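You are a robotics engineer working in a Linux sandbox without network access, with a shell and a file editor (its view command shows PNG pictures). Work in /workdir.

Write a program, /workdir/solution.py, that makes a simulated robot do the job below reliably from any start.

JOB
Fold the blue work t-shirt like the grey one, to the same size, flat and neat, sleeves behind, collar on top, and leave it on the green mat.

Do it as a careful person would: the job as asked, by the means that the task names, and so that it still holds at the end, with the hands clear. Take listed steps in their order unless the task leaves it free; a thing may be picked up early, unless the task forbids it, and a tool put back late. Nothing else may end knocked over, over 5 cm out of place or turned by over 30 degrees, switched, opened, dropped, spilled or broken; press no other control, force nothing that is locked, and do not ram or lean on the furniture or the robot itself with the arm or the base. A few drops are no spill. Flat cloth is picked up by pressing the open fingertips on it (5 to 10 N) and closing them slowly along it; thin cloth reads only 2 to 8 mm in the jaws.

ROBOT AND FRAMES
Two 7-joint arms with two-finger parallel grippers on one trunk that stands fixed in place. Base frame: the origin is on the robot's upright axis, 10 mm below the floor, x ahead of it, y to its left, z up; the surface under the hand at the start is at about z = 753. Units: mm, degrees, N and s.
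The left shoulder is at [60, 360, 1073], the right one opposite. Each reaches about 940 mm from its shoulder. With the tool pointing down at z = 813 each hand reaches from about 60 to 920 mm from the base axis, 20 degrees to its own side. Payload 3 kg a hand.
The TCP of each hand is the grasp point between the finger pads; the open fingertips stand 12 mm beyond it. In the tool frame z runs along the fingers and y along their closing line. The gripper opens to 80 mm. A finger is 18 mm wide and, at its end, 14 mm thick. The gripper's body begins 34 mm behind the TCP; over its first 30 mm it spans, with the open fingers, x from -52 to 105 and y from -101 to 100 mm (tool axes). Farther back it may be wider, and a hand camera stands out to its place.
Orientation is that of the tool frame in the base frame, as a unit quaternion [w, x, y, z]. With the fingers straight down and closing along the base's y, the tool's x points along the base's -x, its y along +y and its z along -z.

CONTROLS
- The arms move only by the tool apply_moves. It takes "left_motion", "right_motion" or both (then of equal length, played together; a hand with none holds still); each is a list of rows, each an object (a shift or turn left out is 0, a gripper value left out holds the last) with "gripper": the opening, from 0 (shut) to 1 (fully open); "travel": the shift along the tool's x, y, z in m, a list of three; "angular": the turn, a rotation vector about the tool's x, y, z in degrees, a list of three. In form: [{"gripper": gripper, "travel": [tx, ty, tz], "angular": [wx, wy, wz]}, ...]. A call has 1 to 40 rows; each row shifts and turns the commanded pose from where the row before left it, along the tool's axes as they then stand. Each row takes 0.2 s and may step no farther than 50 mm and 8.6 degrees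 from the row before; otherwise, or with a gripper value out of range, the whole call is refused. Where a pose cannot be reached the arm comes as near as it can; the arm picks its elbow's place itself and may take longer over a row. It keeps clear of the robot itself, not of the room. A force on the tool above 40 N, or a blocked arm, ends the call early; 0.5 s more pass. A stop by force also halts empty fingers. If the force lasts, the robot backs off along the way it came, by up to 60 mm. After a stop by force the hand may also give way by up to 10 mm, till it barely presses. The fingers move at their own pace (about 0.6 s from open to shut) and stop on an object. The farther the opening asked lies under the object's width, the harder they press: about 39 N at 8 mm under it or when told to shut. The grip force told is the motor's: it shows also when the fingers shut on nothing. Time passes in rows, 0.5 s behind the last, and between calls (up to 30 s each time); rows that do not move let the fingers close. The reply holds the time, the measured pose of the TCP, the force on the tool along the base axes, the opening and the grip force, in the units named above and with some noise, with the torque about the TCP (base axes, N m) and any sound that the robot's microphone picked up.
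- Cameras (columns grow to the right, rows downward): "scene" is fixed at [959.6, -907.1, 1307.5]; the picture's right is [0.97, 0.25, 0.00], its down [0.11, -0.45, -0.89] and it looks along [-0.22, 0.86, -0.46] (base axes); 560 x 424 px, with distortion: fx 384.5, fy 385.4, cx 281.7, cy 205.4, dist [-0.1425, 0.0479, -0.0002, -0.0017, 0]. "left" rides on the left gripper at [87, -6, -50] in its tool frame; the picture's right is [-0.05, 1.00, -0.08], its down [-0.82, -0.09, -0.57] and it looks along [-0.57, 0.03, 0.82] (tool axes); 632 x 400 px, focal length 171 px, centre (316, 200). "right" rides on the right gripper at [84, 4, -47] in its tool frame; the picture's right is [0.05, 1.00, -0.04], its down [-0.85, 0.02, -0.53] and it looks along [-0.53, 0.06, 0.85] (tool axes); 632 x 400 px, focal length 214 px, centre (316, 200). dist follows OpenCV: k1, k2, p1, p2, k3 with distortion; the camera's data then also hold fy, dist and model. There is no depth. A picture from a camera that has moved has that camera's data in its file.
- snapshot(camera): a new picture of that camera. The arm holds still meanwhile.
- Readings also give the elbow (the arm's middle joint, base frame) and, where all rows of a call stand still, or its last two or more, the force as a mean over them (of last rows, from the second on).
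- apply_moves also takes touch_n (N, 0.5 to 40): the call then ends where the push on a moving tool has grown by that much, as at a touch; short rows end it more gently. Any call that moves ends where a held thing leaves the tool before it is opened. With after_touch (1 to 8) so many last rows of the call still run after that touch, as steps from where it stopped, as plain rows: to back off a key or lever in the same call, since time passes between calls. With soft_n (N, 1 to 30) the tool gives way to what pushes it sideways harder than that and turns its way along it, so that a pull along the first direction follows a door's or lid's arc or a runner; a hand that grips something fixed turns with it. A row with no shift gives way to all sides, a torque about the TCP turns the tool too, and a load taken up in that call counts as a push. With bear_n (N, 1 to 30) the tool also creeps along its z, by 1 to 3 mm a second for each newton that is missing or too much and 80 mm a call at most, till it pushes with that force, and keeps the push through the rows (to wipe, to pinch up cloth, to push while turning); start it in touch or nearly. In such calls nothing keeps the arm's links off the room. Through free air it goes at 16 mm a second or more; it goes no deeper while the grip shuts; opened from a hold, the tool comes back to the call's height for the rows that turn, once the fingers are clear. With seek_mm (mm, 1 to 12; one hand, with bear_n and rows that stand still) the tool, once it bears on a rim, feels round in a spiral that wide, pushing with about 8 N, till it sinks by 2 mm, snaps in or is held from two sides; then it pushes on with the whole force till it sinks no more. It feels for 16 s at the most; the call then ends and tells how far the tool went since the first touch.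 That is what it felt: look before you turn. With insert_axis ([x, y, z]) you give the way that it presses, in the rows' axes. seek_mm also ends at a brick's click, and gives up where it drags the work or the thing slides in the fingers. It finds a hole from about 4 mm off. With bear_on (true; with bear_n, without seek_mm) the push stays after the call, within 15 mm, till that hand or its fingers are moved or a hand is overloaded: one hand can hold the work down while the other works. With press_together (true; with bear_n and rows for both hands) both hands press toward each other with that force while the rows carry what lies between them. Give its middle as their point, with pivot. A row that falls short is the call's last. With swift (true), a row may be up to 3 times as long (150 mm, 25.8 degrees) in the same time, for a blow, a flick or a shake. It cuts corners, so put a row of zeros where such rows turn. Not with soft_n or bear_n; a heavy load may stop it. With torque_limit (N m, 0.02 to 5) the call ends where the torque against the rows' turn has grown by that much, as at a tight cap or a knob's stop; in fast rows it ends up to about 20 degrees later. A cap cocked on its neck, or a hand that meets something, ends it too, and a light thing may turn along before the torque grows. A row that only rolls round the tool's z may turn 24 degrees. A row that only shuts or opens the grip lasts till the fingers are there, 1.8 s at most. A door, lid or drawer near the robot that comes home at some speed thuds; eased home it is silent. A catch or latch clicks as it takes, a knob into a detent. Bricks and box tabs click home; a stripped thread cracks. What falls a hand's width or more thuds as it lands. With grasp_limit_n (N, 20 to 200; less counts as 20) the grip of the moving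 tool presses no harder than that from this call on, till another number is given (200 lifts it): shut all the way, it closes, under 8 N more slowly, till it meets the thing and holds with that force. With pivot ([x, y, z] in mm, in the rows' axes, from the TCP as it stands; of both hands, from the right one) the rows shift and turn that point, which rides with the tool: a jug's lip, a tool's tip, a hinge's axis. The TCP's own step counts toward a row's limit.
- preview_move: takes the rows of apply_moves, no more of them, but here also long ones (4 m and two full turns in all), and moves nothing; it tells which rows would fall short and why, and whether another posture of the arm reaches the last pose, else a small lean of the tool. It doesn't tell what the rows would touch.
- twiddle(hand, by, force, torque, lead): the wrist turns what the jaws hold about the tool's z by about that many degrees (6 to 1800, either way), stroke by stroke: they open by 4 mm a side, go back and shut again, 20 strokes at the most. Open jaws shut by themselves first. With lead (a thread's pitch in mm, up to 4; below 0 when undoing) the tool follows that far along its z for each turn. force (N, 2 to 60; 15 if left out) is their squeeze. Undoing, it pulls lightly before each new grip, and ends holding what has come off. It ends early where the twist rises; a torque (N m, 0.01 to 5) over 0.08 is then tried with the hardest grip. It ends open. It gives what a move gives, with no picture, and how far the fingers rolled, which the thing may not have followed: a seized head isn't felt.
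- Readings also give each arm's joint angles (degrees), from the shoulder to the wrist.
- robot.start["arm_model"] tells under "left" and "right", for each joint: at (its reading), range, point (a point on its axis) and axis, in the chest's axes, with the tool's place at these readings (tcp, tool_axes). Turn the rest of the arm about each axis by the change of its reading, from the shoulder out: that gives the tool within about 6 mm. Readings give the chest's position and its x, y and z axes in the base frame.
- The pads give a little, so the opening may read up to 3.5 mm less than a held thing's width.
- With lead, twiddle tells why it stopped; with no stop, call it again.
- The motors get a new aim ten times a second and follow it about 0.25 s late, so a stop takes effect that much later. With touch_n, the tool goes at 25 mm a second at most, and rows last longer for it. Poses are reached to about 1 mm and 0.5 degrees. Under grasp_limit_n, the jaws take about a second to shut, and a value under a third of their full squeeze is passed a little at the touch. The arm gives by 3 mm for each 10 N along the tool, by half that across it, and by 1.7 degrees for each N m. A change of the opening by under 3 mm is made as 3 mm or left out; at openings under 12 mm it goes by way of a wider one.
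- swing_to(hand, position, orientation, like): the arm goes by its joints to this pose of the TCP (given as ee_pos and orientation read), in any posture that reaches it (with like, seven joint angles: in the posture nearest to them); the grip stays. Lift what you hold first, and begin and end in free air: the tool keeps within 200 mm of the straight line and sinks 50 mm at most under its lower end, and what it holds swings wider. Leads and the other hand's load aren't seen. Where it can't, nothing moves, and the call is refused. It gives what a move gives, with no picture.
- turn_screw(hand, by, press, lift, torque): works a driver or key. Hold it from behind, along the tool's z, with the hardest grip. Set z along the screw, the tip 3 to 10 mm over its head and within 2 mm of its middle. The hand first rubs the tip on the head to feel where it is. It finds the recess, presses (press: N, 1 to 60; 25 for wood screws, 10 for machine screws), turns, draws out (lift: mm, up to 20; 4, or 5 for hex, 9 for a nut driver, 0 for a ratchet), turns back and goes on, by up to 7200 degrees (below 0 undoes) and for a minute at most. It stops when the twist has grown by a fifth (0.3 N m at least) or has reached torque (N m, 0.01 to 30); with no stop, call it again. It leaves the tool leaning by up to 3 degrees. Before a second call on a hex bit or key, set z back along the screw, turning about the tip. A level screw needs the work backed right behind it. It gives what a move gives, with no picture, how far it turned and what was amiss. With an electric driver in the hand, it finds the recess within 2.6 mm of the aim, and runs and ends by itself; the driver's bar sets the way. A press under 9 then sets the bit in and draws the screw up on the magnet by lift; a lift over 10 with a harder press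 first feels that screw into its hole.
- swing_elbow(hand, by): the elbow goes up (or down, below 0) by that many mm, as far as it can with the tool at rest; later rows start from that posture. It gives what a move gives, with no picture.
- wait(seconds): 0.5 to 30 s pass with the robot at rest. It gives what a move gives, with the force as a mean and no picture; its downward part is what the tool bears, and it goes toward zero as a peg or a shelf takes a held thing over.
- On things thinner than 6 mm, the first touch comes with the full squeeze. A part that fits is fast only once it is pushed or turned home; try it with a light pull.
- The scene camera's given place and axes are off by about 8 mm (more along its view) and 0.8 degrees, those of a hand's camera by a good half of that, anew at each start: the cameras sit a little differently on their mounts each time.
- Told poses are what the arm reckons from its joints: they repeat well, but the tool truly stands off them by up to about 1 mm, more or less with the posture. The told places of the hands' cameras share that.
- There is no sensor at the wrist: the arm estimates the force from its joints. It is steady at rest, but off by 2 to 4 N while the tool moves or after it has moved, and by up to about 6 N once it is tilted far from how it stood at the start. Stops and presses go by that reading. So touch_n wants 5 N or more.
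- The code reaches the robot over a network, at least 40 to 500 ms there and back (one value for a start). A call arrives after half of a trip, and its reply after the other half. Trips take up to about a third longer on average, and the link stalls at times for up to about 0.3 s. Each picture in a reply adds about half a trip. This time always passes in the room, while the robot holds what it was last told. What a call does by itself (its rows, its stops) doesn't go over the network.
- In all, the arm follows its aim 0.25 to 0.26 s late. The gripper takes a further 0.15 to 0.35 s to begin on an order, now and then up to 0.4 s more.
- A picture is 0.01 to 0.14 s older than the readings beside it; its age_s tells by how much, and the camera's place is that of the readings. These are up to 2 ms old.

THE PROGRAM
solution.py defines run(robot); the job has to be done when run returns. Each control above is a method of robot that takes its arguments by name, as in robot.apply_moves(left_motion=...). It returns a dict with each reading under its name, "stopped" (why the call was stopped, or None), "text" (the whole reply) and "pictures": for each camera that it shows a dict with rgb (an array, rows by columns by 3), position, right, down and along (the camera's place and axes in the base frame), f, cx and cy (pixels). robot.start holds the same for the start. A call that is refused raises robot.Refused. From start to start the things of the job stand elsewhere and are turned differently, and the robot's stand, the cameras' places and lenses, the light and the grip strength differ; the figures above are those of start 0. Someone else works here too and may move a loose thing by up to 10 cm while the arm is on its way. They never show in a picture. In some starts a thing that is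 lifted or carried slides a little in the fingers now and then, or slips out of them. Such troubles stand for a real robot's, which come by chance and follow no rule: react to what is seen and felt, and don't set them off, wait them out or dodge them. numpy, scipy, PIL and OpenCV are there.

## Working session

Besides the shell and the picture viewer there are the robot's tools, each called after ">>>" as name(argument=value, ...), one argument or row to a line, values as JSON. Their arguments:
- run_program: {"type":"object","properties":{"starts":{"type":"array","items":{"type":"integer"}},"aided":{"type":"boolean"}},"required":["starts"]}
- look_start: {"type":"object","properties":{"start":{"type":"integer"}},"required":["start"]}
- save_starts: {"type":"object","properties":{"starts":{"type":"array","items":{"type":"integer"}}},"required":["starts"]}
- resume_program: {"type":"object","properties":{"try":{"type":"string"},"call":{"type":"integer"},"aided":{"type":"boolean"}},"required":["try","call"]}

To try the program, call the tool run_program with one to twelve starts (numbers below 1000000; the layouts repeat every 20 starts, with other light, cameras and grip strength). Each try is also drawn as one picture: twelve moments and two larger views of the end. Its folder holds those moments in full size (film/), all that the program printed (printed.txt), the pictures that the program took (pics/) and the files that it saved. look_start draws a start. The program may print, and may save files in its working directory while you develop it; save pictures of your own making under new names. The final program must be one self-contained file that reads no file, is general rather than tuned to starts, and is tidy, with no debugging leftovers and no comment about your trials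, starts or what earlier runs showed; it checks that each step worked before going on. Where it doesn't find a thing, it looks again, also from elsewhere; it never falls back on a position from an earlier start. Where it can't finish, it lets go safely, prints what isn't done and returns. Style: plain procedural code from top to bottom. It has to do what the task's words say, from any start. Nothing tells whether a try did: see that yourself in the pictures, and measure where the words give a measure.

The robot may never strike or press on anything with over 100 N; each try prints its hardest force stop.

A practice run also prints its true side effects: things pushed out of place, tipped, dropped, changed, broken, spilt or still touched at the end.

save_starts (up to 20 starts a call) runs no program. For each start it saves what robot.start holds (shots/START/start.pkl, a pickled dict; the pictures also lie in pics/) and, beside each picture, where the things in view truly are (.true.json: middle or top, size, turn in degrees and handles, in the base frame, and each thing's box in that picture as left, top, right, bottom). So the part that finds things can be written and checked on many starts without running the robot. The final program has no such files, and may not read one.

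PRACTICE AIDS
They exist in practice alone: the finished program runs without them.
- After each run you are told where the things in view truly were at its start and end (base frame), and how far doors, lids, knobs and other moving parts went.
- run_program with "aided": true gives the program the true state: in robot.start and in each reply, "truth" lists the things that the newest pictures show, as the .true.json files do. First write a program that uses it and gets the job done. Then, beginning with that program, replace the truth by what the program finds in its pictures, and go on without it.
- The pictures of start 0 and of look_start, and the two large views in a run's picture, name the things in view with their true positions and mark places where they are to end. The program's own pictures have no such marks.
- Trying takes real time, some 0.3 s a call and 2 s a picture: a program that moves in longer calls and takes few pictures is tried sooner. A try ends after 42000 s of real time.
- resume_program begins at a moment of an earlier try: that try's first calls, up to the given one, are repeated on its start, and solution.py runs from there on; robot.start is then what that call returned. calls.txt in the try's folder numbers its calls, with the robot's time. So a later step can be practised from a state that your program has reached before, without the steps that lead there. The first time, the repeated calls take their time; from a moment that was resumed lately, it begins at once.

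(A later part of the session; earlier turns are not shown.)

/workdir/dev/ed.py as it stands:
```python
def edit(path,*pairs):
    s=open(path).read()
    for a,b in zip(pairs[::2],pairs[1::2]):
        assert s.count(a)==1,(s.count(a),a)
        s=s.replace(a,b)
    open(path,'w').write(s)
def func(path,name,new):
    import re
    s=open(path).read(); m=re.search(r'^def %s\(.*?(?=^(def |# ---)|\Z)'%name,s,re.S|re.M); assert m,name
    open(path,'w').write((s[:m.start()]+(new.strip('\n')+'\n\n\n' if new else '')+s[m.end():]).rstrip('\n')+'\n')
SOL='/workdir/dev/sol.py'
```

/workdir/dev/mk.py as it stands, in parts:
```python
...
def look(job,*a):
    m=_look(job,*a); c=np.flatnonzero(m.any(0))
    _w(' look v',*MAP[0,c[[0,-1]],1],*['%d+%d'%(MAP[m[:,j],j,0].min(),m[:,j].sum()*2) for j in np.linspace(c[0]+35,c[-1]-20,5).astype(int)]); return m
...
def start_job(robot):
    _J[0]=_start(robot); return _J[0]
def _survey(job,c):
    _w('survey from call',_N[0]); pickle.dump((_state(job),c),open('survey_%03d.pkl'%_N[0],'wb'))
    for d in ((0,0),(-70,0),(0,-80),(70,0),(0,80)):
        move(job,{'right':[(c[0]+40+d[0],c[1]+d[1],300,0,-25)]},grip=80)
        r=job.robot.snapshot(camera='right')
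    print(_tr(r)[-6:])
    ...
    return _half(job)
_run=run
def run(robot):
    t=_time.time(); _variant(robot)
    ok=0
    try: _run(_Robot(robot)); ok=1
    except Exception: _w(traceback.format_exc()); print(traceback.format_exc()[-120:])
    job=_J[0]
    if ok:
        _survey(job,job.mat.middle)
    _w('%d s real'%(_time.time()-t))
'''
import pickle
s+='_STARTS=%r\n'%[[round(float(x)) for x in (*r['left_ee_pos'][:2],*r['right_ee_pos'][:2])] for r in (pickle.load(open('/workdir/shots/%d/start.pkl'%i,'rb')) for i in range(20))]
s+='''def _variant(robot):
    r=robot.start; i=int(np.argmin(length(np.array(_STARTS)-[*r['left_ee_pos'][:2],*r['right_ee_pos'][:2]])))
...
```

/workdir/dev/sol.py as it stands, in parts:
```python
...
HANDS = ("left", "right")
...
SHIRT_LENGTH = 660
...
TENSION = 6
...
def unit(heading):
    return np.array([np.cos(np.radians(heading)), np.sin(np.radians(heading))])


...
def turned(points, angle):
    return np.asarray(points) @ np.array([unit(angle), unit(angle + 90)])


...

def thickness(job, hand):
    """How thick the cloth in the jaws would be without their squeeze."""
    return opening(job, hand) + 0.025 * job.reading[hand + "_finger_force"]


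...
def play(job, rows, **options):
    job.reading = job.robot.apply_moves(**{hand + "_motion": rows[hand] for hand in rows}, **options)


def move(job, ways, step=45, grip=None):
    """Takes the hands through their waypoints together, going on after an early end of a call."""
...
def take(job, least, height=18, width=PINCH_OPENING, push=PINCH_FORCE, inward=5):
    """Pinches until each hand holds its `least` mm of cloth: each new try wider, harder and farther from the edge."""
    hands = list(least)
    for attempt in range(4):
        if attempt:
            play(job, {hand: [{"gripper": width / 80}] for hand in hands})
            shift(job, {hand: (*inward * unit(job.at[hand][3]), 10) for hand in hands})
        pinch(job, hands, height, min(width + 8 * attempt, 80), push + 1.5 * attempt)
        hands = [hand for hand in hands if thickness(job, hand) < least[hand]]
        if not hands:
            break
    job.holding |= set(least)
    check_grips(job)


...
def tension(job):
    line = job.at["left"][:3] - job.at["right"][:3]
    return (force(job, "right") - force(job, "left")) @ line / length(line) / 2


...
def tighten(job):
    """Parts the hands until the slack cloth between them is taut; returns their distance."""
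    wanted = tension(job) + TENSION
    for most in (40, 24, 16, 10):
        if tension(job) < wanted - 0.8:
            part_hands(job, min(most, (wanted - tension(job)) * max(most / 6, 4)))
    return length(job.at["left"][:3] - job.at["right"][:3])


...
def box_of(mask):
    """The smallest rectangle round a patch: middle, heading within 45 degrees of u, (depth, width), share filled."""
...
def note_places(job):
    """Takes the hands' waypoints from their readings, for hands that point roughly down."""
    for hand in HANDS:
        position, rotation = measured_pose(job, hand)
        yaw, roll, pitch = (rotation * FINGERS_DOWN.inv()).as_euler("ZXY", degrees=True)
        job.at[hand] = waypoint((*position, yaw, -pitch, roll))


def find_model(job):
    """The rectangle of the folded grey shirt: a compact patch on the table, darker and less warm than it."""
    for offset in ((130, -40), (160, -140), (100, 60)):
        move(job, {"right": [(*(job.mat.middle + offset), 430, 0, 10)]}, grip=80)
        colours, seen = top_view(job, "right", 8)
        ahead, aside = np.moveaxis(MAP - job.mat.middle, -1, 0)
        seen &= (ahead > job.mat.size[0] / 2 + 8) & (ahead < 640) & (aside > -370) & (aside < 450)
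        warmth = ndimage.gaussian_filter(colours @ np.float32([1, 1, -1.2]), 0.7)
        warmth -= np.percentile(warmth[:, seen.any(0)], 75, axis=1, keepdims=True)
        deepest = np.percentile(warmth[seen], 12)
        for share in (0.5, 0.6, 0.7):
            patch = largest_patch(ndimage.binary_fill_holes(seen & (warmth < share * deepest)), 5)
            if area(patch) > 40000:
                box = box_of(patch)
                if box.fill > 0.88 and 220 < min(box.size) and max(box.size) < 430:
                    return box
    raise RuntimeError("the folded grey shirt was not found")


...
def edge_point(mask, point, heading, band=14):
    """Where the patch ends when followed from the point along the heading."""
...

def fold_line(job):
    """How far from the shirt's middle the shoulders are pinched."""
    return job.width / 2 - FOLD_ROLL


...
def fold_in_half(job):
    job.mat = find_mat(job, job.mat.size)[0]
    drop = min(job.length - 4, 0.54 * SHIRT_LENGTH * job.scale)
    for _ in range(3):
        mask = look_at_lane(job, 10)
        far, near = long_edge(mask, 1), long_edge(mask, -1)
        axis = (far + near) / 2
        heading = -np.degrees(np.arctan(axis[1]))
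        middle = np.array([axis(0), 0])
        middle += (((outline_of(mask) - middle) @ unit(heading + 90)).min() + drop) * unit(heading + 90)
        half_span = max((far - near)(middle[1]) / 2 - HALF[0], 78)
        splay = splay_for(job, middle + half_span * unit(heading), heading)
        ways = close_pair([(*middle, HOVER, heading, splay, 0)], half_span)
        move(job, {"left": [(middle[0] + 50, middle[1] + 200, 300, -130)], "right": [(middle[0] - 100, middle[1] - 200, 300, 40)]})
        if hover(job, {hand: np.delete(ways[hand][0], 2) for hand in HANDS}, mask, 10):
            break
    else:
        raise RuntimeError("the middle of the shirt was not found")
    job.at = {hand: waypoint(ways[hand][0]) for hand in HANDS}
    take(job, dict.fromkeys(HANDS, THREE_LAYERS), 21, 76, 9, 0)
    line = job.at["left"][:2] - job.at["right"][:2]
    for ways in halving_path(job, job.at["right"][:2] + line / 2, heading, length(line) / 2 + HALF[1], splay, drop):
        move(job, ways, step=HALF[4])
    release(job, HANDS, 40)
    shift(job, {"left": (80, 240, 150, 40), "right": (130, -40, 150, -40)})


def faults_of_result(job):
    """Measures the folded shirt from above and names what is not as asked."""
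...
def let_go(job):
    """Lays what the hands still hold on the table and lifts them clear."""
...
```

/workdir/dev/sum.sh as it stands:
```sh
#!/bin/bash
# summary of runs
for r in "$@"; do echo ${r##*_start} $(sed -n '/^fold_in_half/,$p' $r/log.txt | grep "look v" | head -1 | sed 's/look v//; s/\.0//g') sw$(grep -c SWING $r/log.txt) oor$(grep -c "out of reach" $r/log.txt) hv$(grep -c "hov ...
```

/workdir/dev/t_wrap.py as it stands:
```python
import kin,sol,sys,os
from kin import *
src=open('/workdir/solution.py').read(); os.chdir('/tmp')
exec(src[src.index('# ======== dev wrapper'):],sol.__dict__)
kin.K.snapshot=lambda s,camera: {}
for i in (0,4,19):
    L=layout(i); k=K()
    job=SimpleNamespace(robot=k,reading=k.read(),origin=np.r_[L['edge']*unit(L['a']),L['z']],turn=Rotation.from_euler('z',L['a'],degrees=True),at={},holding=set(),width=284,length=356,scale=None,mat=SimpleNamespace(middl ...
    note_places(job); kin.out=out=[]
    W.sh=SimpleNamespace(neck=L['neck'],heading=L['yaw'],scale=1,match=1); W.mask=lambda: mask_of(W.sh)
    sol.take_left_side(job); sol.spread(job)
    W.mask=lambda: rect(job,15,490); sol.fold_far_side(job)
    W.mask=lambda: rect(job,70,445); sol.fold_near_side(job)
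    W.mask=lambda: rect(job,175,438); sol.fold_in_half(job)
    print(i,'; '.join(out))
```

>>> run_program(
  starts=[32,33,34,35,36,37,38,39,41,48,50,51],
  aided=true,
)

```text
start 32: the program ran to its end; ended at 194 s after 104 calls; force stops 0; side effects: none; picture: runs/034_start32/film.png
truly, at the start (base frame, mm): green mat top [461.0, -388.0, 748.0], turned -91.0 degrees; blue work t-shirt middle [549.0, 292.0, 748.0], its own corners (two of the hem, then the upper outer ends) [[437.0, 612.0, 747.0], [660.0, 175.0, 753.0], [636.0, -96.0, 746.0], [700.0, 625.0, 746.0]], the middle of its top edge [799.0, 253.0, 747.0], 75% lying open
truly, at the end (base frame, mm): green mat top [461.0, -388.0, 748.0], turned -91.0 degrees; blue work t-shirt middle [426.0, -366.0, 760.0], its own corners (two of the hem, then the upper outer ends) [[594.0, -335.0, 758.0], [612.0, -447.0, 761.0], [477.0, -318.0, 770.0], [494.0, -393.0, 753.0]], the middle of its top edge [590.0, -384.0, 761.0], 26% lying open
folded shirt: 297 x 343 mm, grey one: 286 x 354 mm
[]
top 46

start 33: the program ran to its end; ended at 218 s after 106 calls; force stops 0; side effects: none; picture: runs/034_start33/film.png
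truly, at the start (base frame, mm): green mat top [574.0, -372.0, 737.0], turned -90.0 degrees; blue work t-shirt middle [634.0, 320.0, 738.0], its own corners (two of the hem, then the upper outer ends) [[473.0, 618.0, 736.0], [762.0, 222.0, 742.0], [782.0, -50.0, 735.0], [731.0, 672.0, 735.0]], the middle of its top edge [888.0, 320.0, 736.0], 75% lying open
truly, at the end (base frame, mm): green mat top [574.0, -372.0, 737.0], turned -90.0 degrees; blue work t-shirt middle [546.0, -322.0, 751.0], its own corners (two of the hem, then the upper outer ends) [[696.0, -290.0, 748.0], [695.0, -413.0, 753.0], [617.0, -360.0, 746.0], [634.0, -293.0, 756.0]], the middle of its top edge [708.0, -315.0, 739.0], 27% lying open
folded shirt: 290 x 330 mm, grey one: 282 x 349 mm
[]
top 41

start 34: the program ran to its end; ended at 193 s after 105 calls; force stops 0; side effects: none; picture: runs/034_start34/film.png
truly, at the start (base frame, mm): green mat top [481.0, -194.0, 747.0], turned -89.0 degrees; blue work t-shirt middle [592.0, 483.0, 747.0], its own corners (two of the hem, then the upper outer ends) [[459.0, 795.0, 746.0], [711.0, 374.0, 752.0], [706.0, 101.0, 745.0], [721.0, 825.0, 745.0]], the middle of its top edge [845.0, 461.0, 745.0], 75% lying open; folded grey t-shirt middle [913.0, -200.0, 753.0], turned -93.0 degrees
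truly, at the end (base frame, mm): green mat top [481.0, -194.0, 747.0], turned -89.0 degrees; blue work t-shirt middle [474.0, -183.0, 760.0], its own corners (two of the hem, then the upper outer ends) [[605.0, -127.0, 760.0], [617.0, -261.0, 760.0], [559.0, -201.0, 752.0], [561.0, -182.0, 752.0]], the middle of its top edge [649.0, -172.0, 748.0], 29% lying open
folded shirt: 308 x 352 mm, grey one: 288 x 362 mm
[]
top 43

start 35: the program ran to its end; ended at 211 s after 115 calls; force stops 0; side effects: none; picture: runs/034_start35/film.png
truly, at the start (base frame, mm): green mat top [519.0, -140.0, 736.0], turned -82.0 degrees; blue work t-shirt middle [497.0, 552.0, 736.0], its own corners (two of the hem, then the upper outer ends) [[313.0, 836.0, 735.0], [632.0, 464.0, 741.0], [674.0, 195.0, 734.0], [566.0, 911.0, 734.0]], the middle of its top edge [750.0, 572.0, 734.0], 75% lying open
truly, at the end (base frame, mm): green mat top [519.0, -140.0, 736.0], turned -82.0 degrees; blue work t-shirt middle [508.0, -135.0, 750.0], its own corners (two of the hem, then the upper outer ends) [[616.0, -36.0, 747.0], [652.0, -188.0, 747.0], [608.0, -115.0, 757.0], [598.0, -126.0, 744.0]], the middle of its top edge [677.0, -96.0, 737.0], 28% lying open
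folded shirt: 288 x 350 mm, grey one: 291 x 360 mm
[]
top 46

start 36: the program ran to its end; ended at 225 s after 104 calls; force stops 0; side effects: none; picture: runs/034_start36/film.png
truly, at the start (base frame, mm): green mat top [634.0, -279.0, 739.0], turned -81.0 degrees; blue work t-shirt middle [604.0, 394.0, 739.0], its own corners (two of the hem, then the upper outer ends) [[445.0, 693.0, 738.0], [731.0, 295.0, 744.0], [749.0, 23.0, 737.0], [704.0, 745.0, 737.0]], the middle of its top edge [857.0, 392.0, 737.0], 75% lying open
truly, at the end (base frame, mm): green mat top [634.0, -279.0, 739.0], turned -81.0 degrees; blue work t-shirt middle [614.0, -254.0, 752.0], its own corners (two of the hem, then the upper outer ends) [[753.0, -191.0, 750.0], [790.0, -335.0, 764.0], [675.0, -271.0, 744.0], [701.0, -222.0, 745.0]], the middle of its top edge [789.0, -239.0, 740.0], 28% lying open
folded shirt: 294 x 350 mm, grey one: 290 x 361 mm
[]
top 50

start 37: the program ran to its end; ended at 242 s after 107 calls; force stops 0; side effects: none; picture: runs/034_start37/film.png
truly, at the start (base frame, mm): green mat top [587.0, -120.0, 734.0], turned -76.0 degrees; blue work t-shirt middle [524.0, 547.0, 735.0], its own corners (two of the hem, then the upper outer ends) [[289.0, 791.0, 733.0], [673.0, 487.0, 739.0], [765.0, 230.0, 732.0], [523.0, 912.0, 732.0]], the middle of its top edge [768.0, 615.0, 733.0], 75% lying open
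truly, at the end (base frame, mm): green mat top [587.0, -120.0, 734.0], turned -76.0 degrees; blue work t-shirt middle [583.0, -123.0, 749.0], its own corners (two of the hem, then the upper outer ends) [[675.0, -24.0, 750.0], [727.0, -169.0, 744.0], [658.0, -83.0, 757.0], [675.0, -97.0, 743.0]], the middle of its top edge [760.0, -94.0, 736.0], 30% lying open
folded shirt: 300 x 359 mm, grey one: 286 x 364 mm
[]
top 45

start 38: the program ran to its end; ended at 171 s after 79 calls; force stops 0; side effects: wt shirt is still touched; picture: runs/034_start38/film.png
truly, at the start (base frame, mm): green mat top [552.0, -252.0, 736.0], turned -91.0 degrees; blue work t-shirt middle [645.0, 396.0, 736.0], its own corners (two of the hem, then the upper outer ends) [[501.0, 703.0, 735.0], [768.0, 291.0, 741.0], [772.0, 19.0, 735.0], [762.0, 742.0, 734.0]], the middle of its top edge [898.0, 382.0, 734.0], 75% lying open; folded grey t-shirt middle [986.0, -306.0, 742.0], turned -95.0 degrees
truly, at the end (base frame, mm): green mat top [552.0, -252.0, 736.0], turned -91.0 degrees; blue work t-shirt middle [730.0, -86.0, 771.0], its own corners (two of the hem, then the upper outer ends) [[705.0, 279.0, 734.0], [706.0, 204.0, 739.0], [700.0, -276.0, 746.0], [580.0, -184.0, 764.0]], the middle of its top edge [747.0, -344.0, 824.0], 29% lying open; folded grey t-shirt middle [986.0, -306.0, 742.0], turned -95.0 degrees

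    raise RuntimeError("the cloth slipped from the %s hand" % hand)
RuntimeError: the cloth slipped from the left hand

start 39: the program ran to its end; ended at 236 s after 109 calls; force stops 0; side effects: none; picture: runs/034_start39/film.png
truly, at the start (base frame, mm): green mat top [429.0, -473.0, 734.0], turned -101.0 degrees; blue work t-shirt middle [623.0, 182.0, 735.0], its own corners (two of the hem, then the upper outer ends) [[554.0, 514.0, 733.0], [718.0, 52.0, 739.0], [659.0, -215.0, 732.0], [817.0, 492.0, 732.0]], the middle of its top edge [866.0, 110.0, 733.0], 75% lying open
truly, at the end (base frame, mm): green mat top [429.0, -473.0, 734.0], turned -101.0 degrees; blue work t-shirt middle [408.0, -424.0, 747.0], its own corners (two of the hem, then the upper outer ends) [[573.0, -409.0, 750.0], [555.0, -569.0, 762.0], [439.0, -505.0, 742.0], [504.0, -437.0, 754.0]], the middle of its top edge [566.0, -461.0, 741.0], 27% lying open
folded shirt: 296 x 335 mm, grey one: 286 x 354 mm
[]
top 43

start 41: the program ran to its end; ended at 182 s after 109 calls; force stops 0; side effects: none; picture: runs/034_start41/film.png
truly, at the start (base frame, mm): green mat top [501.0, -274.0, 750.0], turned -96.0 degrees; blue work t-shirt middle [604.0, 376.0, 751.0], its own corners (two of the hem, then the upper outer ends) [[496.0, 698.0, 749.0], [713.0, 258.0, 755.0], [686.0, -14.0, 748.0], [760.0, 707.0, 748.0]], the middle of its top edge [853.0, 333.0, 749.0], 75% lying open; folded grey t-shirt middle [918.0, -435.0, 757.0], turned -99.0 degrees
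truly, at the end (base frame, mm): green mat top [501.0, -274.0, 750.0], turned -96.0 degrees; blue work t-shirt middle [485.0, -291.0, 764.0], its own corners (two of the hem, then the upper outer ends) [[635.0, -248.0, 762.0], [631.0, -371.0, 769.0], [571.0, -252.0, 764.0], [566.0, -310.0, 756.0]], the middle of its top edge [648.0, -340.0, 757.0], 27% lying open
folded shirt: 282 x 350 mm, grey one: 283 x 354 mm
[]
top 42

start 48: the program ran to its end; ended at 185 s after 108 calls; force stops 0; side effects: none; picture: runs/034_start48/film.png
truly, at the start (base frame, mm): green mat top [475.0, -190.0, 740.0], turned -89.0 degrees; blue work t-shirt middle [503.0, 440.0, 740.0], its own corners (two of the hem, then the upper outer ends) [[350.0, 742.0, 739.0], [628.0, 339.0, 745.0], [641.0, 66.0, 738.0], [609.0, 789.0, 738.0]], the middle of its top edge [756.0, 433.0, 738.0], 75% lying open; folded grey t-shirt middle [920.0, -270.0, 746.0], turned -92.0 degrees
truly, at the end (base frame, mm): green mat top [475.0, -190.0, 740.0], turned -89.0 degrees; blue work t-shirt middle [459.0, -197.0, 753.0], its own corners (two of the hem, then the upper outer ends) [[590.0, -141.0, 751.0], [600.0, -278.0, 758.0], [545.0, -147.0, 754.0], [528.0, -225.0, 745.0]], the middle of its top edge [635.0, -201.0, 741.0], 28% lying open
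folded shirt: 294 x 360 mm, grey one: 288 x 363 mm
[]
top 45

start 50: the program ran to its end; ended at 201 s after 111 calls; force stops 0; side effects: none; picture: runs/034_start50/film.png
truly, at the start (base frame, mm): green mat top [618.0, -238.0, 735.0], turned -87.0 degrees; blue work t-shirt middle [674.0, 413.0, 735.0], its own corners (two of the hem, then the upper outer ends) [[489.0, 697.0, 734.0], [810.0, 326.0, 740.0], [852.0, 57.0, 733.0], [742.0, 772.0, 733.0]], the middle of its top edge [927.0, 435.0, 733.0], 75% lying open
truly, at the end (base frame, mm): green mat top [618.0, -238.0, 735.0], turned -87.0 degrees; blue work t-shirt middle [605.0, -238.0, 748.0], its own corners (two of the hem, then the upper outer ends) [[749.0, -163.0, 751.0], [767.0, -366.0, 744.0], [675.0, -204.0, 757.0], [679.0, -207.0, 740.0]], the middle of its top edge [771.0, -253.0, 740.0], 28% lying open
folded shirt: 305 x 346 mm, grey one: 284 x 353 mm
[]
top 44

start 51: the program ran to its end; ended at 233 s after 105 calls; force stops 0; side effects: none; picture: runs/034_start51/film.png
truly, at the start (base frame, mm): green mat top [485.0, -396.0, 737.0], turned -96.0 degrees; blue work t-shirt middle [606.0, 297.0, 738.0], its own corners (two of the hem, then the upper outer ends) [[502.0, 620.0, 736.0], [714.0, 177.0, 742.0], [684.0, -94.0, 735.0], [766.0, 626.0, 735.0]], the middle of its top edge [855.0, 251.0, 736.0], 75% lying open
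truly, at the end (base frame, mm): green mat top [485.0, -396.0, 737.0], turned -96.0 degrees; blue work t-shirt middle [468.0, -367.0, 750.0], its own corners (two of the hem, then the upper outer ends) [[618.0, -322.0, 742.0], [602.0, -429.0, 749.0], [556.0, -396.0, 744.0], [560.0, -368.0, 746.0]], the middle of its top edge [637.0, -401.0, 739.0], 27% lying open
folded shirt: 278 x 352 mm, grey one: 287 x 363 mm
[]
top 47
```

```bash
cd /workdir; python3 dev/res.py runs/034*; dev/sum.sh runs/034*
```

```text
034_start32 293x353 fill 0.86 h50 38 h95 52 widths [253, 252, 279, 291] u 21 378 v 177 -117
034_start33 294x345 fill 0.88 h50 24 h95 34 widths [264, 271, 289, 294] u 36 381 v 190 -102
034_start34 308x362 fill 0.84 h50 26 h95 38 widths [246, 273, 289, 304] u 48 409 v 168 -139
034_start35 286x364 fill 0.86 h50 24 h95 38 widths [199, 258, 273, 285] u 36 399 v 148 -136
034_start36 282x356 fill 0.87 h50 40 h95 56 widths [174, 270, 273, 282] u 49 409 v 168 -115
034_start37 299x373 fill 0.85 h50 28 h95 38 widths [192, 268, 280, 295] u 42 423 v 144 -151
034_start39 297x338 fill 0.87 h50 34 h95 46 widths [264, 262, 288, 282] u 42 381 v 201 -94
034_start41 285x357 fill 0.89 h50 28 h95 38 widths [243, 261, 274, 282] u 34 392 v 115 -166
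034_start48 282x364 fill 0.90 h50 38 h95 50 widths [256, 268, 276, 277] u 39 399 v 132 -151
034_start50 299x350 fill 0.88 h50 30 h95 40 widths [262, 271, 288, 297] u 43 394 v 147 -153
034_start51 284x357 fill 0.86 h50 24 h95 38 widths [240, 258, 273, 271] u 37 399 v 162 -117
32 -356 336 192+258 182+260 178+252 172+246 172+234 sw1 oor0 hv0 | 3.7/39, 3.4/43 3.7/43, 3.1/43 3.7/42, 3.7/30 2.8/20, 7.4/31 8.4/28
33 -354 328 170+264 168+262 166+254 158+248 156+238 sw1 oor0 hv0 | 4.2/34, 2.8/43 4.8/42, 4.0/30 4.8/42, 3.2/44 2.5/44, 7.0/26 7.2/39
34 -250 420 156+270 148+274 164+252 162+250 162+252 sw1 oor0 hv0 | 3.7/36, 4.1/38 3.1/28, 4.1/32 2.7/28, 3.7/32 2.4/25, 5.8/40 6.1/22
35 -274 398 170+258 166+258 164+248 150+248 148+244 sw1 oor0 hv0 | 4.0/24, 3.3/18 2.3/23, 4.3/18, 4.3/24 2.3/24, 4.0/24 2.6/24, 7.6/15 6.6/15
36 -382 290 166+272 162+274 160+256 158+256 152+264 sw0 oor0 hv0 | 4.3/22, 3.7/24 3.4/21, 3.7/25 3.0/20, 3.5/30 3.5/11, 7.4/22 7.4/19
37 -320 350 166+274 166+266 162+262 156+262 160+252 sw1 oor0 hv0 | 4.2/16, 3.9/8 3.5/8, 3.9/20 3.6/8, 5.5/18 3.0/20, 7.0/10 7.9/19
38 sw1 oor0 hv0 | 3.8/27, 2.9/25 3.5/10, 3.8/29, 4.2/26 3.2/10, 8.0/4 2.6/27
39 -286 404 186+254 176+256 172+248 162+252 154+256 sw2 oor0 hv0 | 7.3/3, 4.2/15 4.5/16, 7.0/18 4.5/16, 4.2/16 3.1/21, 7.0/15 8.8/21
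41 -308 380 192+236 186+254 186+242 186+244 188+240 sw1 oor0 hv0 | 3.8/31, 4.1/27 2.2/35, 3.4/29 2.2/35, 3.4/37 4.1/35, 6.9/23 5.5/40
48 -278 406 186+250 182+260 180+252 182+248 180+250 sw1 oor0 hv0 | 4.1/24, 3.4/26 2.5/13, 3.8/28 2.5/13, 3.4/29 2.5/29, 6.5/20 6.3/21
50 -380 300 188+248 186+254 176+252 160+266 150+270 sw2 oor0 hv0 | 3.9/24, 3.4/20 2.6/24, 3.6/28 2.3/24, 3.4/28 3.4/26, 6.5/18 6.0/19
51 -304 378 188+252 184+252 186+240 182+242 176+250 sw1 oor0 hv0 | 4.4/43, 3.7/40 3.7/41, 4.1/34 3.7/40, 3.4/35 2.4/43, 7.5/32 7.5/32
```

View /workdir/pics/t.png

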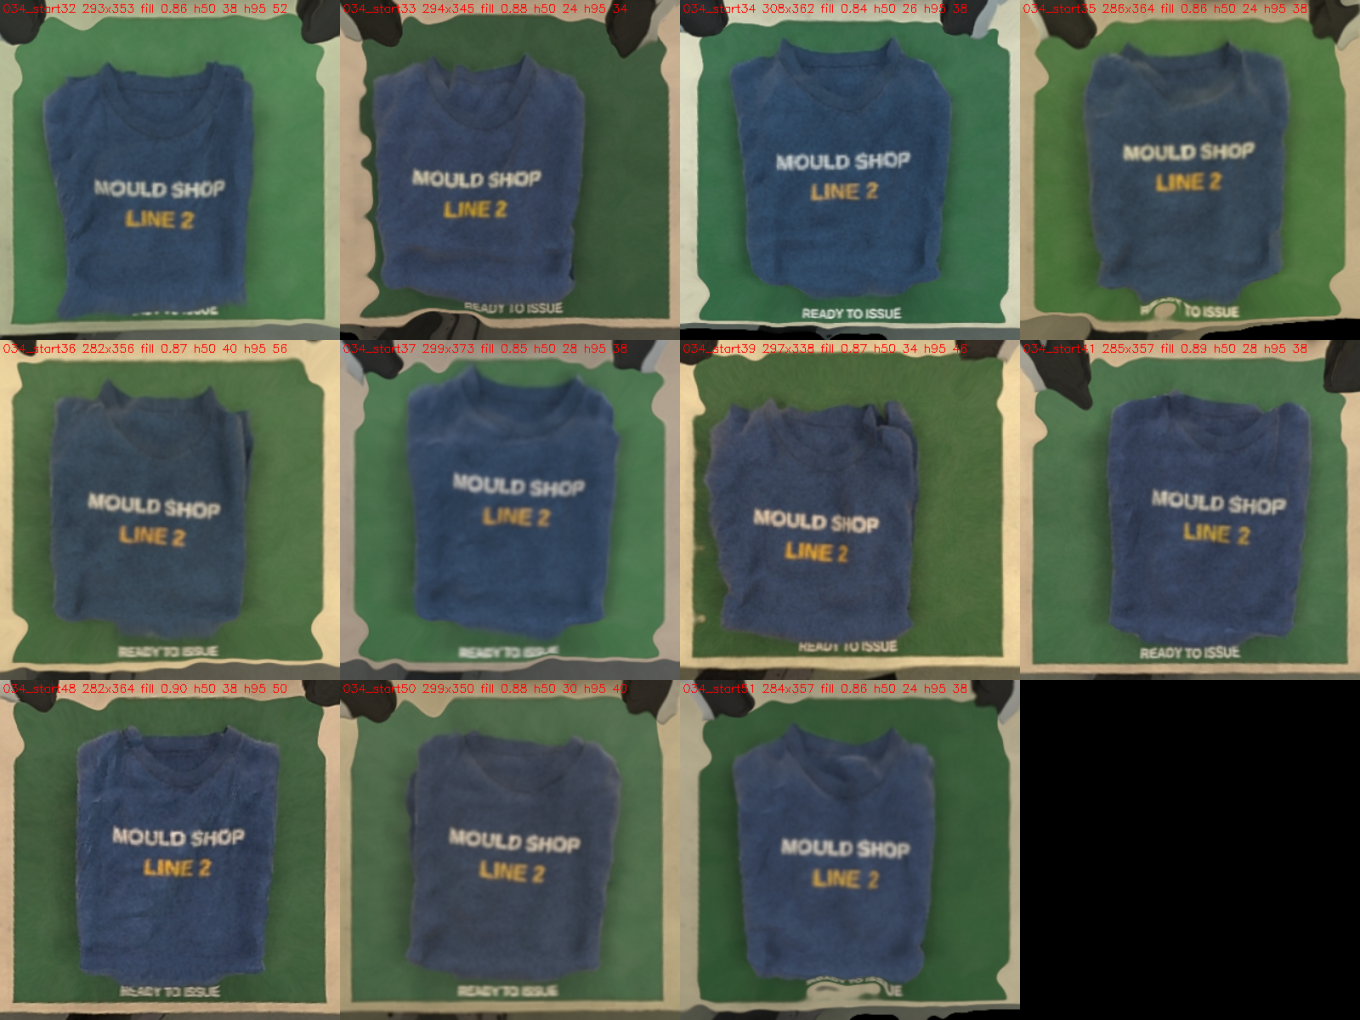

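```bash
cd /workdir; cp dev/sol.py dev/sol_034.py; sed -n '/^fold_near_side/,$p' runs/034_start38/log.txt | grep -v "^ ->\|from call" | sed 's/ j[-0-9,]*//g' | cut -c1-260 | head -24; echo; sed -n '/^drag/,/-> drag/p' runs/034_start39/log.txt | sed 's/ j[-0-9,]*//g' | cut -c1-200 | grep -v "^ ->\|from call\|snap"; grep -h "stopped in" runs/03[24]*/log.txt | sed 's/.*stopped in row [0-9]*//' | cut -c1-110 | sort | uniq -c | sort -rn | head
```

```text
  63 t=141.2 l[261, 171, 491] F[0, -1, 0] w36.2/0 r[262, -187, 491] F[0, 2, -1] w36.5/0
  64 t=143.5 SWING l[262, 171, 491] F[-1, -1, 2] w36.2/0 r[262, -188, 490] F[0, 1, 0] w36.5/0
  65 snap left TRUTH corners [[354, 336, 1], [131, 345, 5], [5, -166, 15], [227, -182, 4]] neck [349, -317, 4] top 24
  66 snap right TRUTH corners [[354, 336, 1], [131, 345, 5], [5, -166, 15], [227, -182, 4]] neck [349, -317, 4] top 24
 look v -342.0 344.0 152+308 2+458 124+340 126+342 132+338
  67 t=147.6 l[232, 321, 99] F[-1, -1, 1] w60.2/0 r[223, -273, 100] F[0, 2, 1] w60.5/0
  68 snap left TRUTH corners [[354, 336, 1], [131, 345, 5], [5, -166, 15], [227, -182, 4]] neck [349, -317, 4] top 24
  69 snap right TRUTH corners [[354, 336, 1], [131, 345, 5], [5, -166, 15], [227, -182, 4]] neck [349, -317, 4] top 24
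  70 t=150.1 l[233, 316, 19] F[-1, 1, 2] w60.2/0 r[224, -273, 21] F[-1, 1, 1] w60.5/0
  71 t=151.6 l[233, 316, 15] F[0, -1, 1] w60.2/0 r[223, -272, 18] F[-1, 1, 4] w60.2/0
  72 t=153.0 l[233, 316, 14] F[-2, 0, 8] w60.2/0 r[223, -272, 18] F[-1, 1, 5] w60.2/0
  73 t=161.4 l[233, 316, 14] F[-1, 0, 7] w8.3/4 r[223, -272, 18] F[-2, 1, 7] w2.6/27
  74 t=163.3 l[233, 316, 17] F[0, 0, 0] w8.0/4 r[223, -272, 21] F[-1, 1, 1] w2.6/27
  75 t=166.3 l[435, 315, 217] F[-1, -1, -1] w8.0/3 r[416, -281, 228] F[-1, 1, 0] w2.6/27
  76 t=167.4 l[437, 335, 216] F[0, -4, 0] w8.0/4 r[415, -299, 227] F[0, 4, -1] w2.6/28
  77 t=168.4 l[437, 341, 218] F[2, -3, 0] w8.0/4 r[414, -307, 228] F[0, 6, -1] w2.6/27
  78 t=169.5 l[437, 348, 216] F[-1, -6, 1] w8.0/3 r[414, -314, 228] F[0, 6, -1] w2.6/27
  79 t=170.8 l[437, 353, 218] F[0, 0, 0] w0.0/25 r[413, -320, 228] F[-1, 1, 0] w2.6/26 stopped in row 1 (left hand): the held thing left the tool; the commanded pose is now the measured one
Traceback (most recent call last):
  File "solution.py", line 846, in run
    try: _run(_Robot(robot)); ok=1
         ~~~~^^^^^^^^^^^^^^^
  File "solution.py", line 778, in run
    fold_near_side(job)

  15 t=35.9 r[331, 3, 100] F[0, -1, 1] w59.8/0
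  17 t=37.9 r[332, 2, 18] F[0, 2, 1] w59.8/0
  18 t=39.4 r[333, 2, 15] F[-1, 0, 5] w59.8/0
  19 t=47.3 r[333, 4, 15] F[-1, 0, 7] w7.7/3
  20 t=49.1 r[332, 3, 17] F[-1, 2, 1] w7.3/3
  21 t=52.4 r[140, -215, 24] F[-1, 1, 2] w7.0/2
  22 t=53.8 r[140, -215, 24] F[-1, 1, 1] w45.1/0
  23 t=55.5 r[140, -215, 94] F[0, 1, 1] w45.1/0
      4  (right hand): the held thing left the tool; the commanded pose is now the measured one
      2  (left hand): the held thing left the tool; the commanded pose is now the measured one
```

View /workdir/runs/034_start38/film.png

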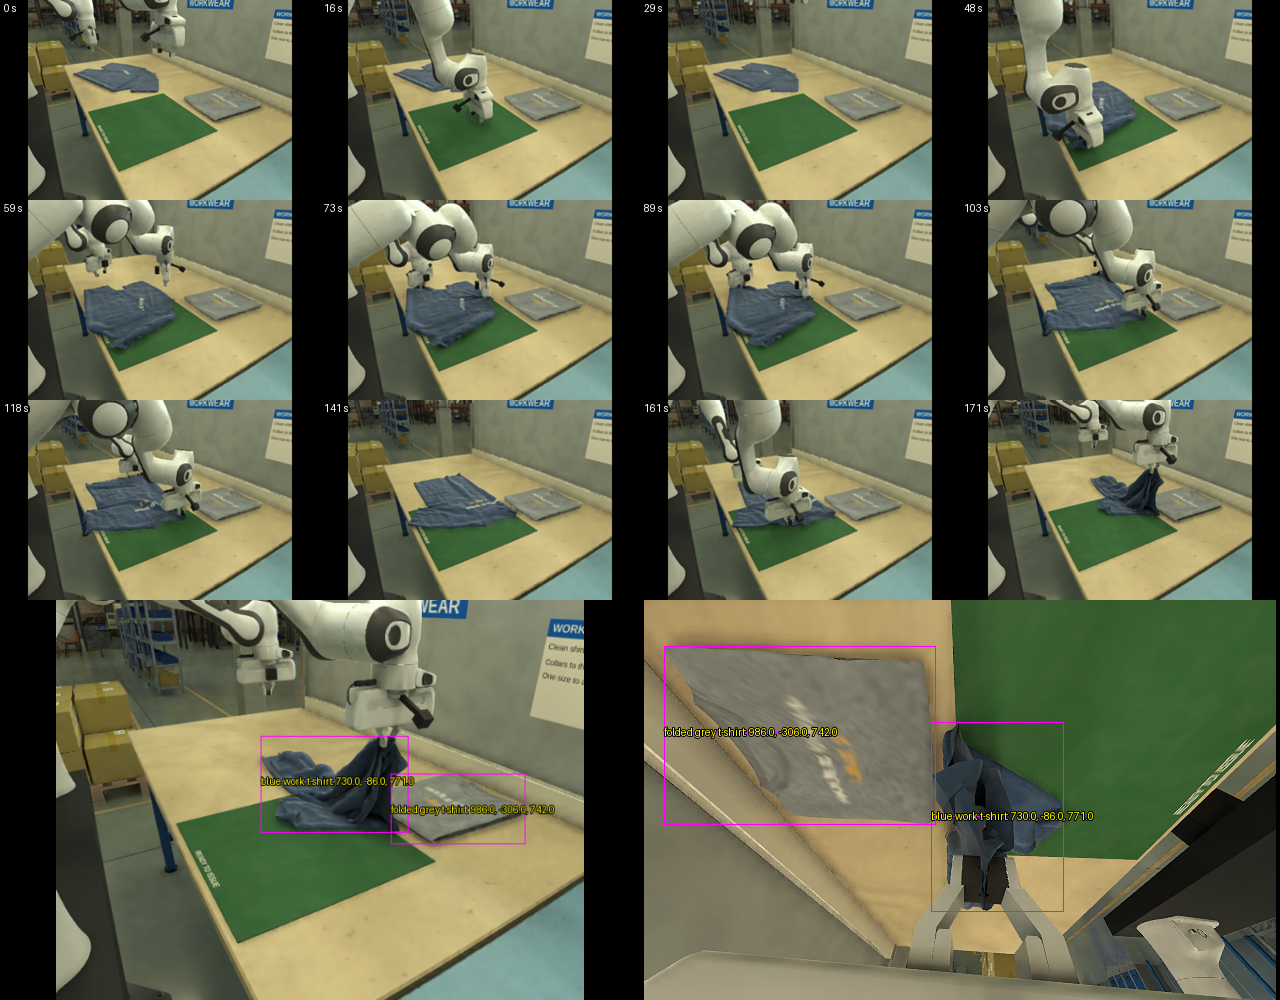

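```bash
cd /workdir/dev; ls ../runs/034_start38/*.pkl | tail -3; python3 mk.py ../runs/034_start38/state_069.pkl <<'EOF'
note_places(job)
def t(name,rows,**k):
    play(job,{'left':rows},**k); print(name,job.reading['left_width'],job.reading['left_finger_force'],job.reading['t'],job.reading['stopped'])
t('still',[{}]*2)
t('0 lim200',[{'gripper':0}]*3,grasp_limit_n=200)
t('0 lim30',[{'gripper':0}]*3,grasp_limit_n=30)
t('0.02',[{'gripper':0.02}]*3,grasp_limit_n=200)
t('0',[{'gripper':0}]*3)
t('0.18,0',[{'gripper':0.18},{'gripper':0},{}])
t('up',[{'travel':[0,0,-0.02]}]*2)
raise SystemError
EOF
```

```text
../runs/034_start38/state_066.pkl
../runs/034_start38/state_069.pkl
../runs/034_start38/state_075.pkl
```

>>> resume_program(
  try="034_start38",
  call=74,
  aided=true,
)

```text
start 38: the program ran to its end; ended at 188 s after 7 calls; force stops 0; side effects: wt shirt is still touched; picture: runs/035_start38/film.png
truly, at the start (base frame, mm): green mat top [552.0, -252.0, 736.0], turned -91.0 degrees; blue work t-shirt middle [645.0, 396.0, 736.0], its own corners (two of the hem, then the upper outer ends) [[501.0, 703.0, 735.0], [768.0, 291.0, 741.0], [772.0, 19.0, 735.0], [762.0, 742.0, 734.0]], the middle of its top edge [898.0, 382.0, 734.0], 75% lying open; folded grey t-shirt middle [986.0, -306.0, 742.0], turned -95.0 degrees
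truly, at the end (base frame, mm): green mat top [552.0, -252.0, 736.0], turned -91.0 degrees; blue work t-shirt middle [617.0, -23.0, 742.0], its own corners (two of the hem, then the upper outer ends) [[681.0, 329.0, 734.0], [511.0, 343.0, 735.0], [342.0, -195.0, 749.0], [550.0, -190.0, 737.0]], the middle of its top edge [667.0, -328.0, 737.0], 64% lying open; folded grey t-shirt middle [986.0, -306.0, 742.0], turned -95.0 degrees
still 8.0 3.8 164.5 None
0 lim200 8.0 3.7 166.0 None
0 lim30 8.0 3.8 167.4 None
0.02 8.0 3.8 173.6 None
0 8.0 3.5 179.9 None
0.18,0 7.0 9.3 186.3 None
up 7.0 9.2 187.5 None
ot(robot)); ok=1
         ~~~~^^^^^^^^^^^^^^^
  File "solution.py", line 874, in _run
    raise SystemError
SystemError
```

```bash
cd /workdir; H=1 python3 dev/res.py runs/034_start{36,51,35,32} >/dev/null; python3 - <<'EOF'
import glob,re,numpy as np
for r in sorted(glob.glob('runs/03[24]*')):
    last={};out=[];T=[]
    for l in open(r+'/log.txt'):
        if 'TRUTH' in l and len(T)<3 : T.append(np.array(re.findall(r'neck \[(-?\d+), (-?\d+)',l)[0],int))
        for h,z,w,f in re.findall(r'([lr])\[-?\d+, -?\d+, (-?\d+)\] F[^w]*w([\d.]+)/(\d+)',l):
            w=float(w);f=int(f)
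            if h in last and last[h][0]<10 and w<10 and int(z)>22 and (abs(w-last[h][0])>0.95 or abs(f-last[h][1])>7): out.append('%s%s %s->%s'%(l.split()[0],h,last[h],(w,f)))
            last[h]=(w,f)
    if out or np.abs(np.diff(T,axis=0)).max()>3: print(r[-2:],np.abs(np.diff(T,axis=0)).max(),*out)
EOF
```

```text
20 352 47l (8.5, 4)->(3.7, 20) 84l (6.3, 18)->(5.2, 15)
21 306
22 268 80l (8.1, 18)->(6.5, 14)
23 326 36l (4.3, 7)->(3.1, 25)
24 258 84l (8.0, 18)->(6.5, 14) 84r (7.6, 4)->(3.4, 26)
25 330 97l (8.4, 6)->(4.5, 34) 97r (8.4, 6)->(5.0, 33)
26 286
27 252 48l (7.4, 4)->(3.6, 33) 85l (8.9, 6)->(5.8, 33) 85r (8.9, 5)->(4.8, 29)
28 246
29 296 84l (7.8, 25)->(6.2, 20) 84r (9.0, 5)->(6.2, 36)
30 370
31 298 31l (4.0, 23)->(3.2, 37)
32 228
33 340
34 258
35 270
36 354
37 320 35l (3.9, 8)->(3.6, 20) 57r (3.4, 8)->(3.2, 20)
38 326 79l (8.0, 3)->(0.0, 25)
39 280
41 296
48 238
50 372 94l (6.0, 17)->(5.5, 29)
51 300
```

View /workdir/pics/t.png

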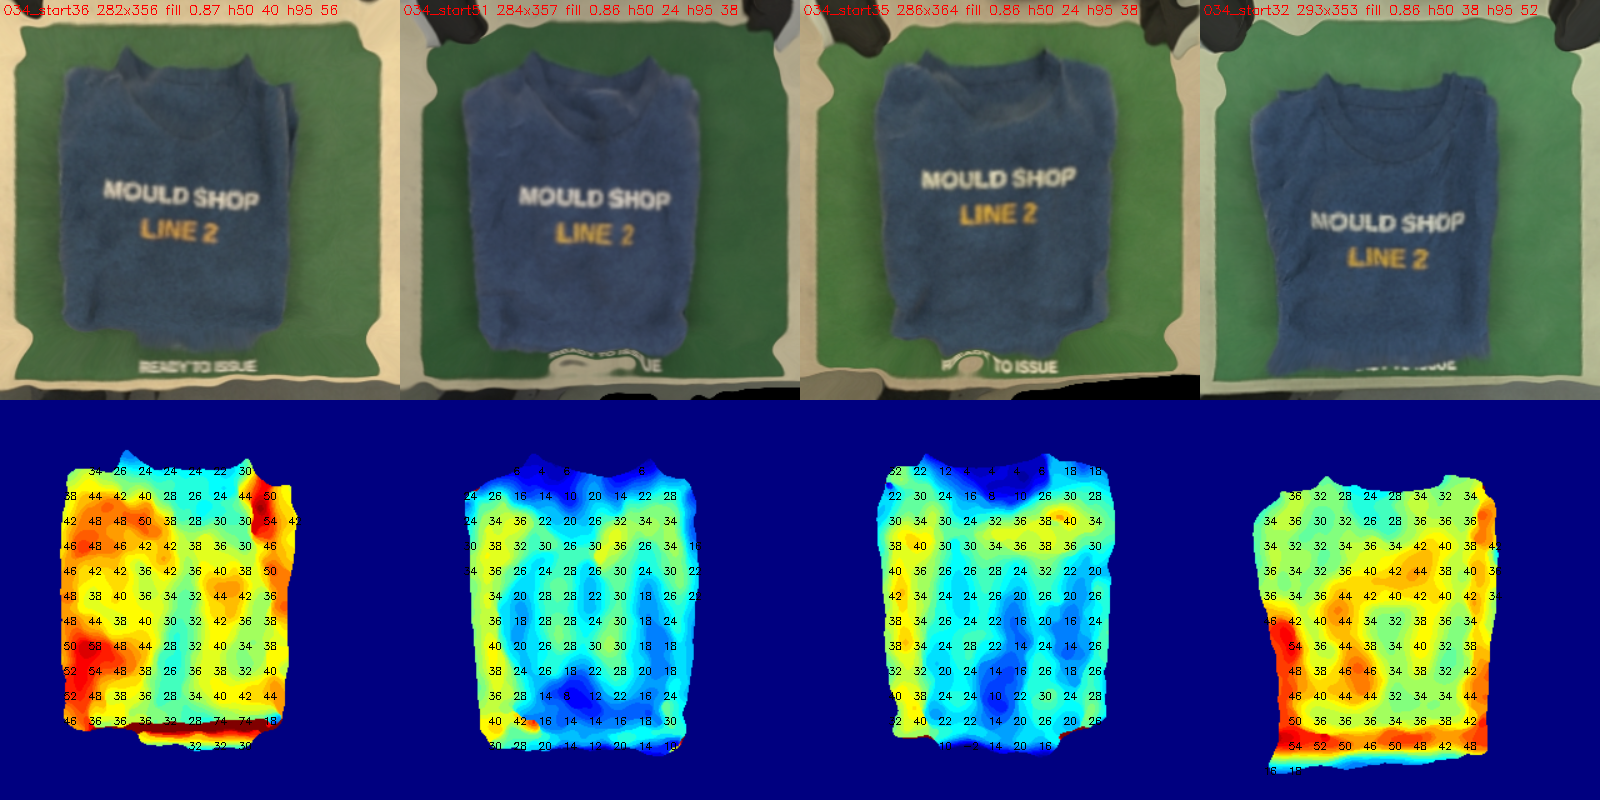

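```bash
cd /workdir/dev; cat > /tmp/e.py <<'EOF'
from ed import *
edit(SOL,'''def thickness(job, hand):''','''def squeeze(job, hand):
    return job.reading[hand + "_finger_force"]


def thickness(job, hand):''','0.025 * job.reading[hand + "_finger_force"]','0.025 * squeeze(job, hand)',
'if thickness(job, hand) < least[hand]]','if thickness(job, hand) < least[hand] or squeeze(job, hand) < 5.5]',
'wanted = tension(job) + TENSION','wanted = min(tension(job) + TENSION, *(squeeze(job, hand) for hand in HANDS))',
'((130, -40), (160, -140), (100, 60))','((240, -40), (160, -140), (100, 60))','430, 0, 10)]','430, 0, 5)]',
'drop = min(job.length - 4, 0.54 * SHIRT_LENGTH * job.scale)','drop = job.length + 6')
func(SOL,'run','''
def run(robot):
    job = start_job(robot)
    steps = (find_table, measure_model, take_left_side, spread, fold_far_side, fold_near_side, fold_in_half)
    for index, step in enumerate(steps):
        try:
            step(job)
        except (RuntimeError, robot.Refused) as trouble:
            print("stopped, as %s; not done: %s" % (trouble, ", ".join(left.__name__ for left in steps[index:])))
            return let_go(job)
    for fault in faults_of_result(job):
        print("not done: the folded shirt", fault)
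''')
edit(SOL,'def fold_line(job):','''def measure_model(job):
    job.width, job.length = sorted(find_model(job).size)


def fold_line(job):''')
edit('/workdir/dev/mk.py',"        _survey(job,job.mat.middle)\n","""        _survey(job,job.mat.middle); _pats(job)
""","_run=run\n","""def _pats(job):
    m=look(job,{'right':(*(job.mat.middle+(60,0)),0)},28); b=box_of(m)
    if b.fill<0.75: return
    for side in (1,-1):
        for u in (-130,-45,40,120):
            p=edge_point(m,b.middle+turned((u,0),b.heading),b.heading+90*side)-22*unit(b.heading+90*side)
            move(job,{'right':[(*p,75,90),(*p,42,90)]},grip=30)
            play(job,{'right':[{}]*3},bear_n=14)
            move(job,{'right':[(*p,75,90)]})
    faults_of_result(job); _survey(job,job.mat.middle)
_run=run
""")
EOF
PYTHONPATH=. python3 /tmp/e.py; python3 mk.py; python3 t_wrap.py
```

```text
0 drag l [  40 -333]; drag r [  40 -393]; spread:663<g:30 [e0 g447 l0]
4 drag r [ 120 -265]; shift:200<fold_in_half:744 [e0 g174 l0]
19 drag r [ 140 -222]; spread:663<g:30 [e12 g449 l0]; fold_in_half:742<g:30 [e8 g35 l1]; fold_in_half:742<g:30 [e5 g159 l16]
```

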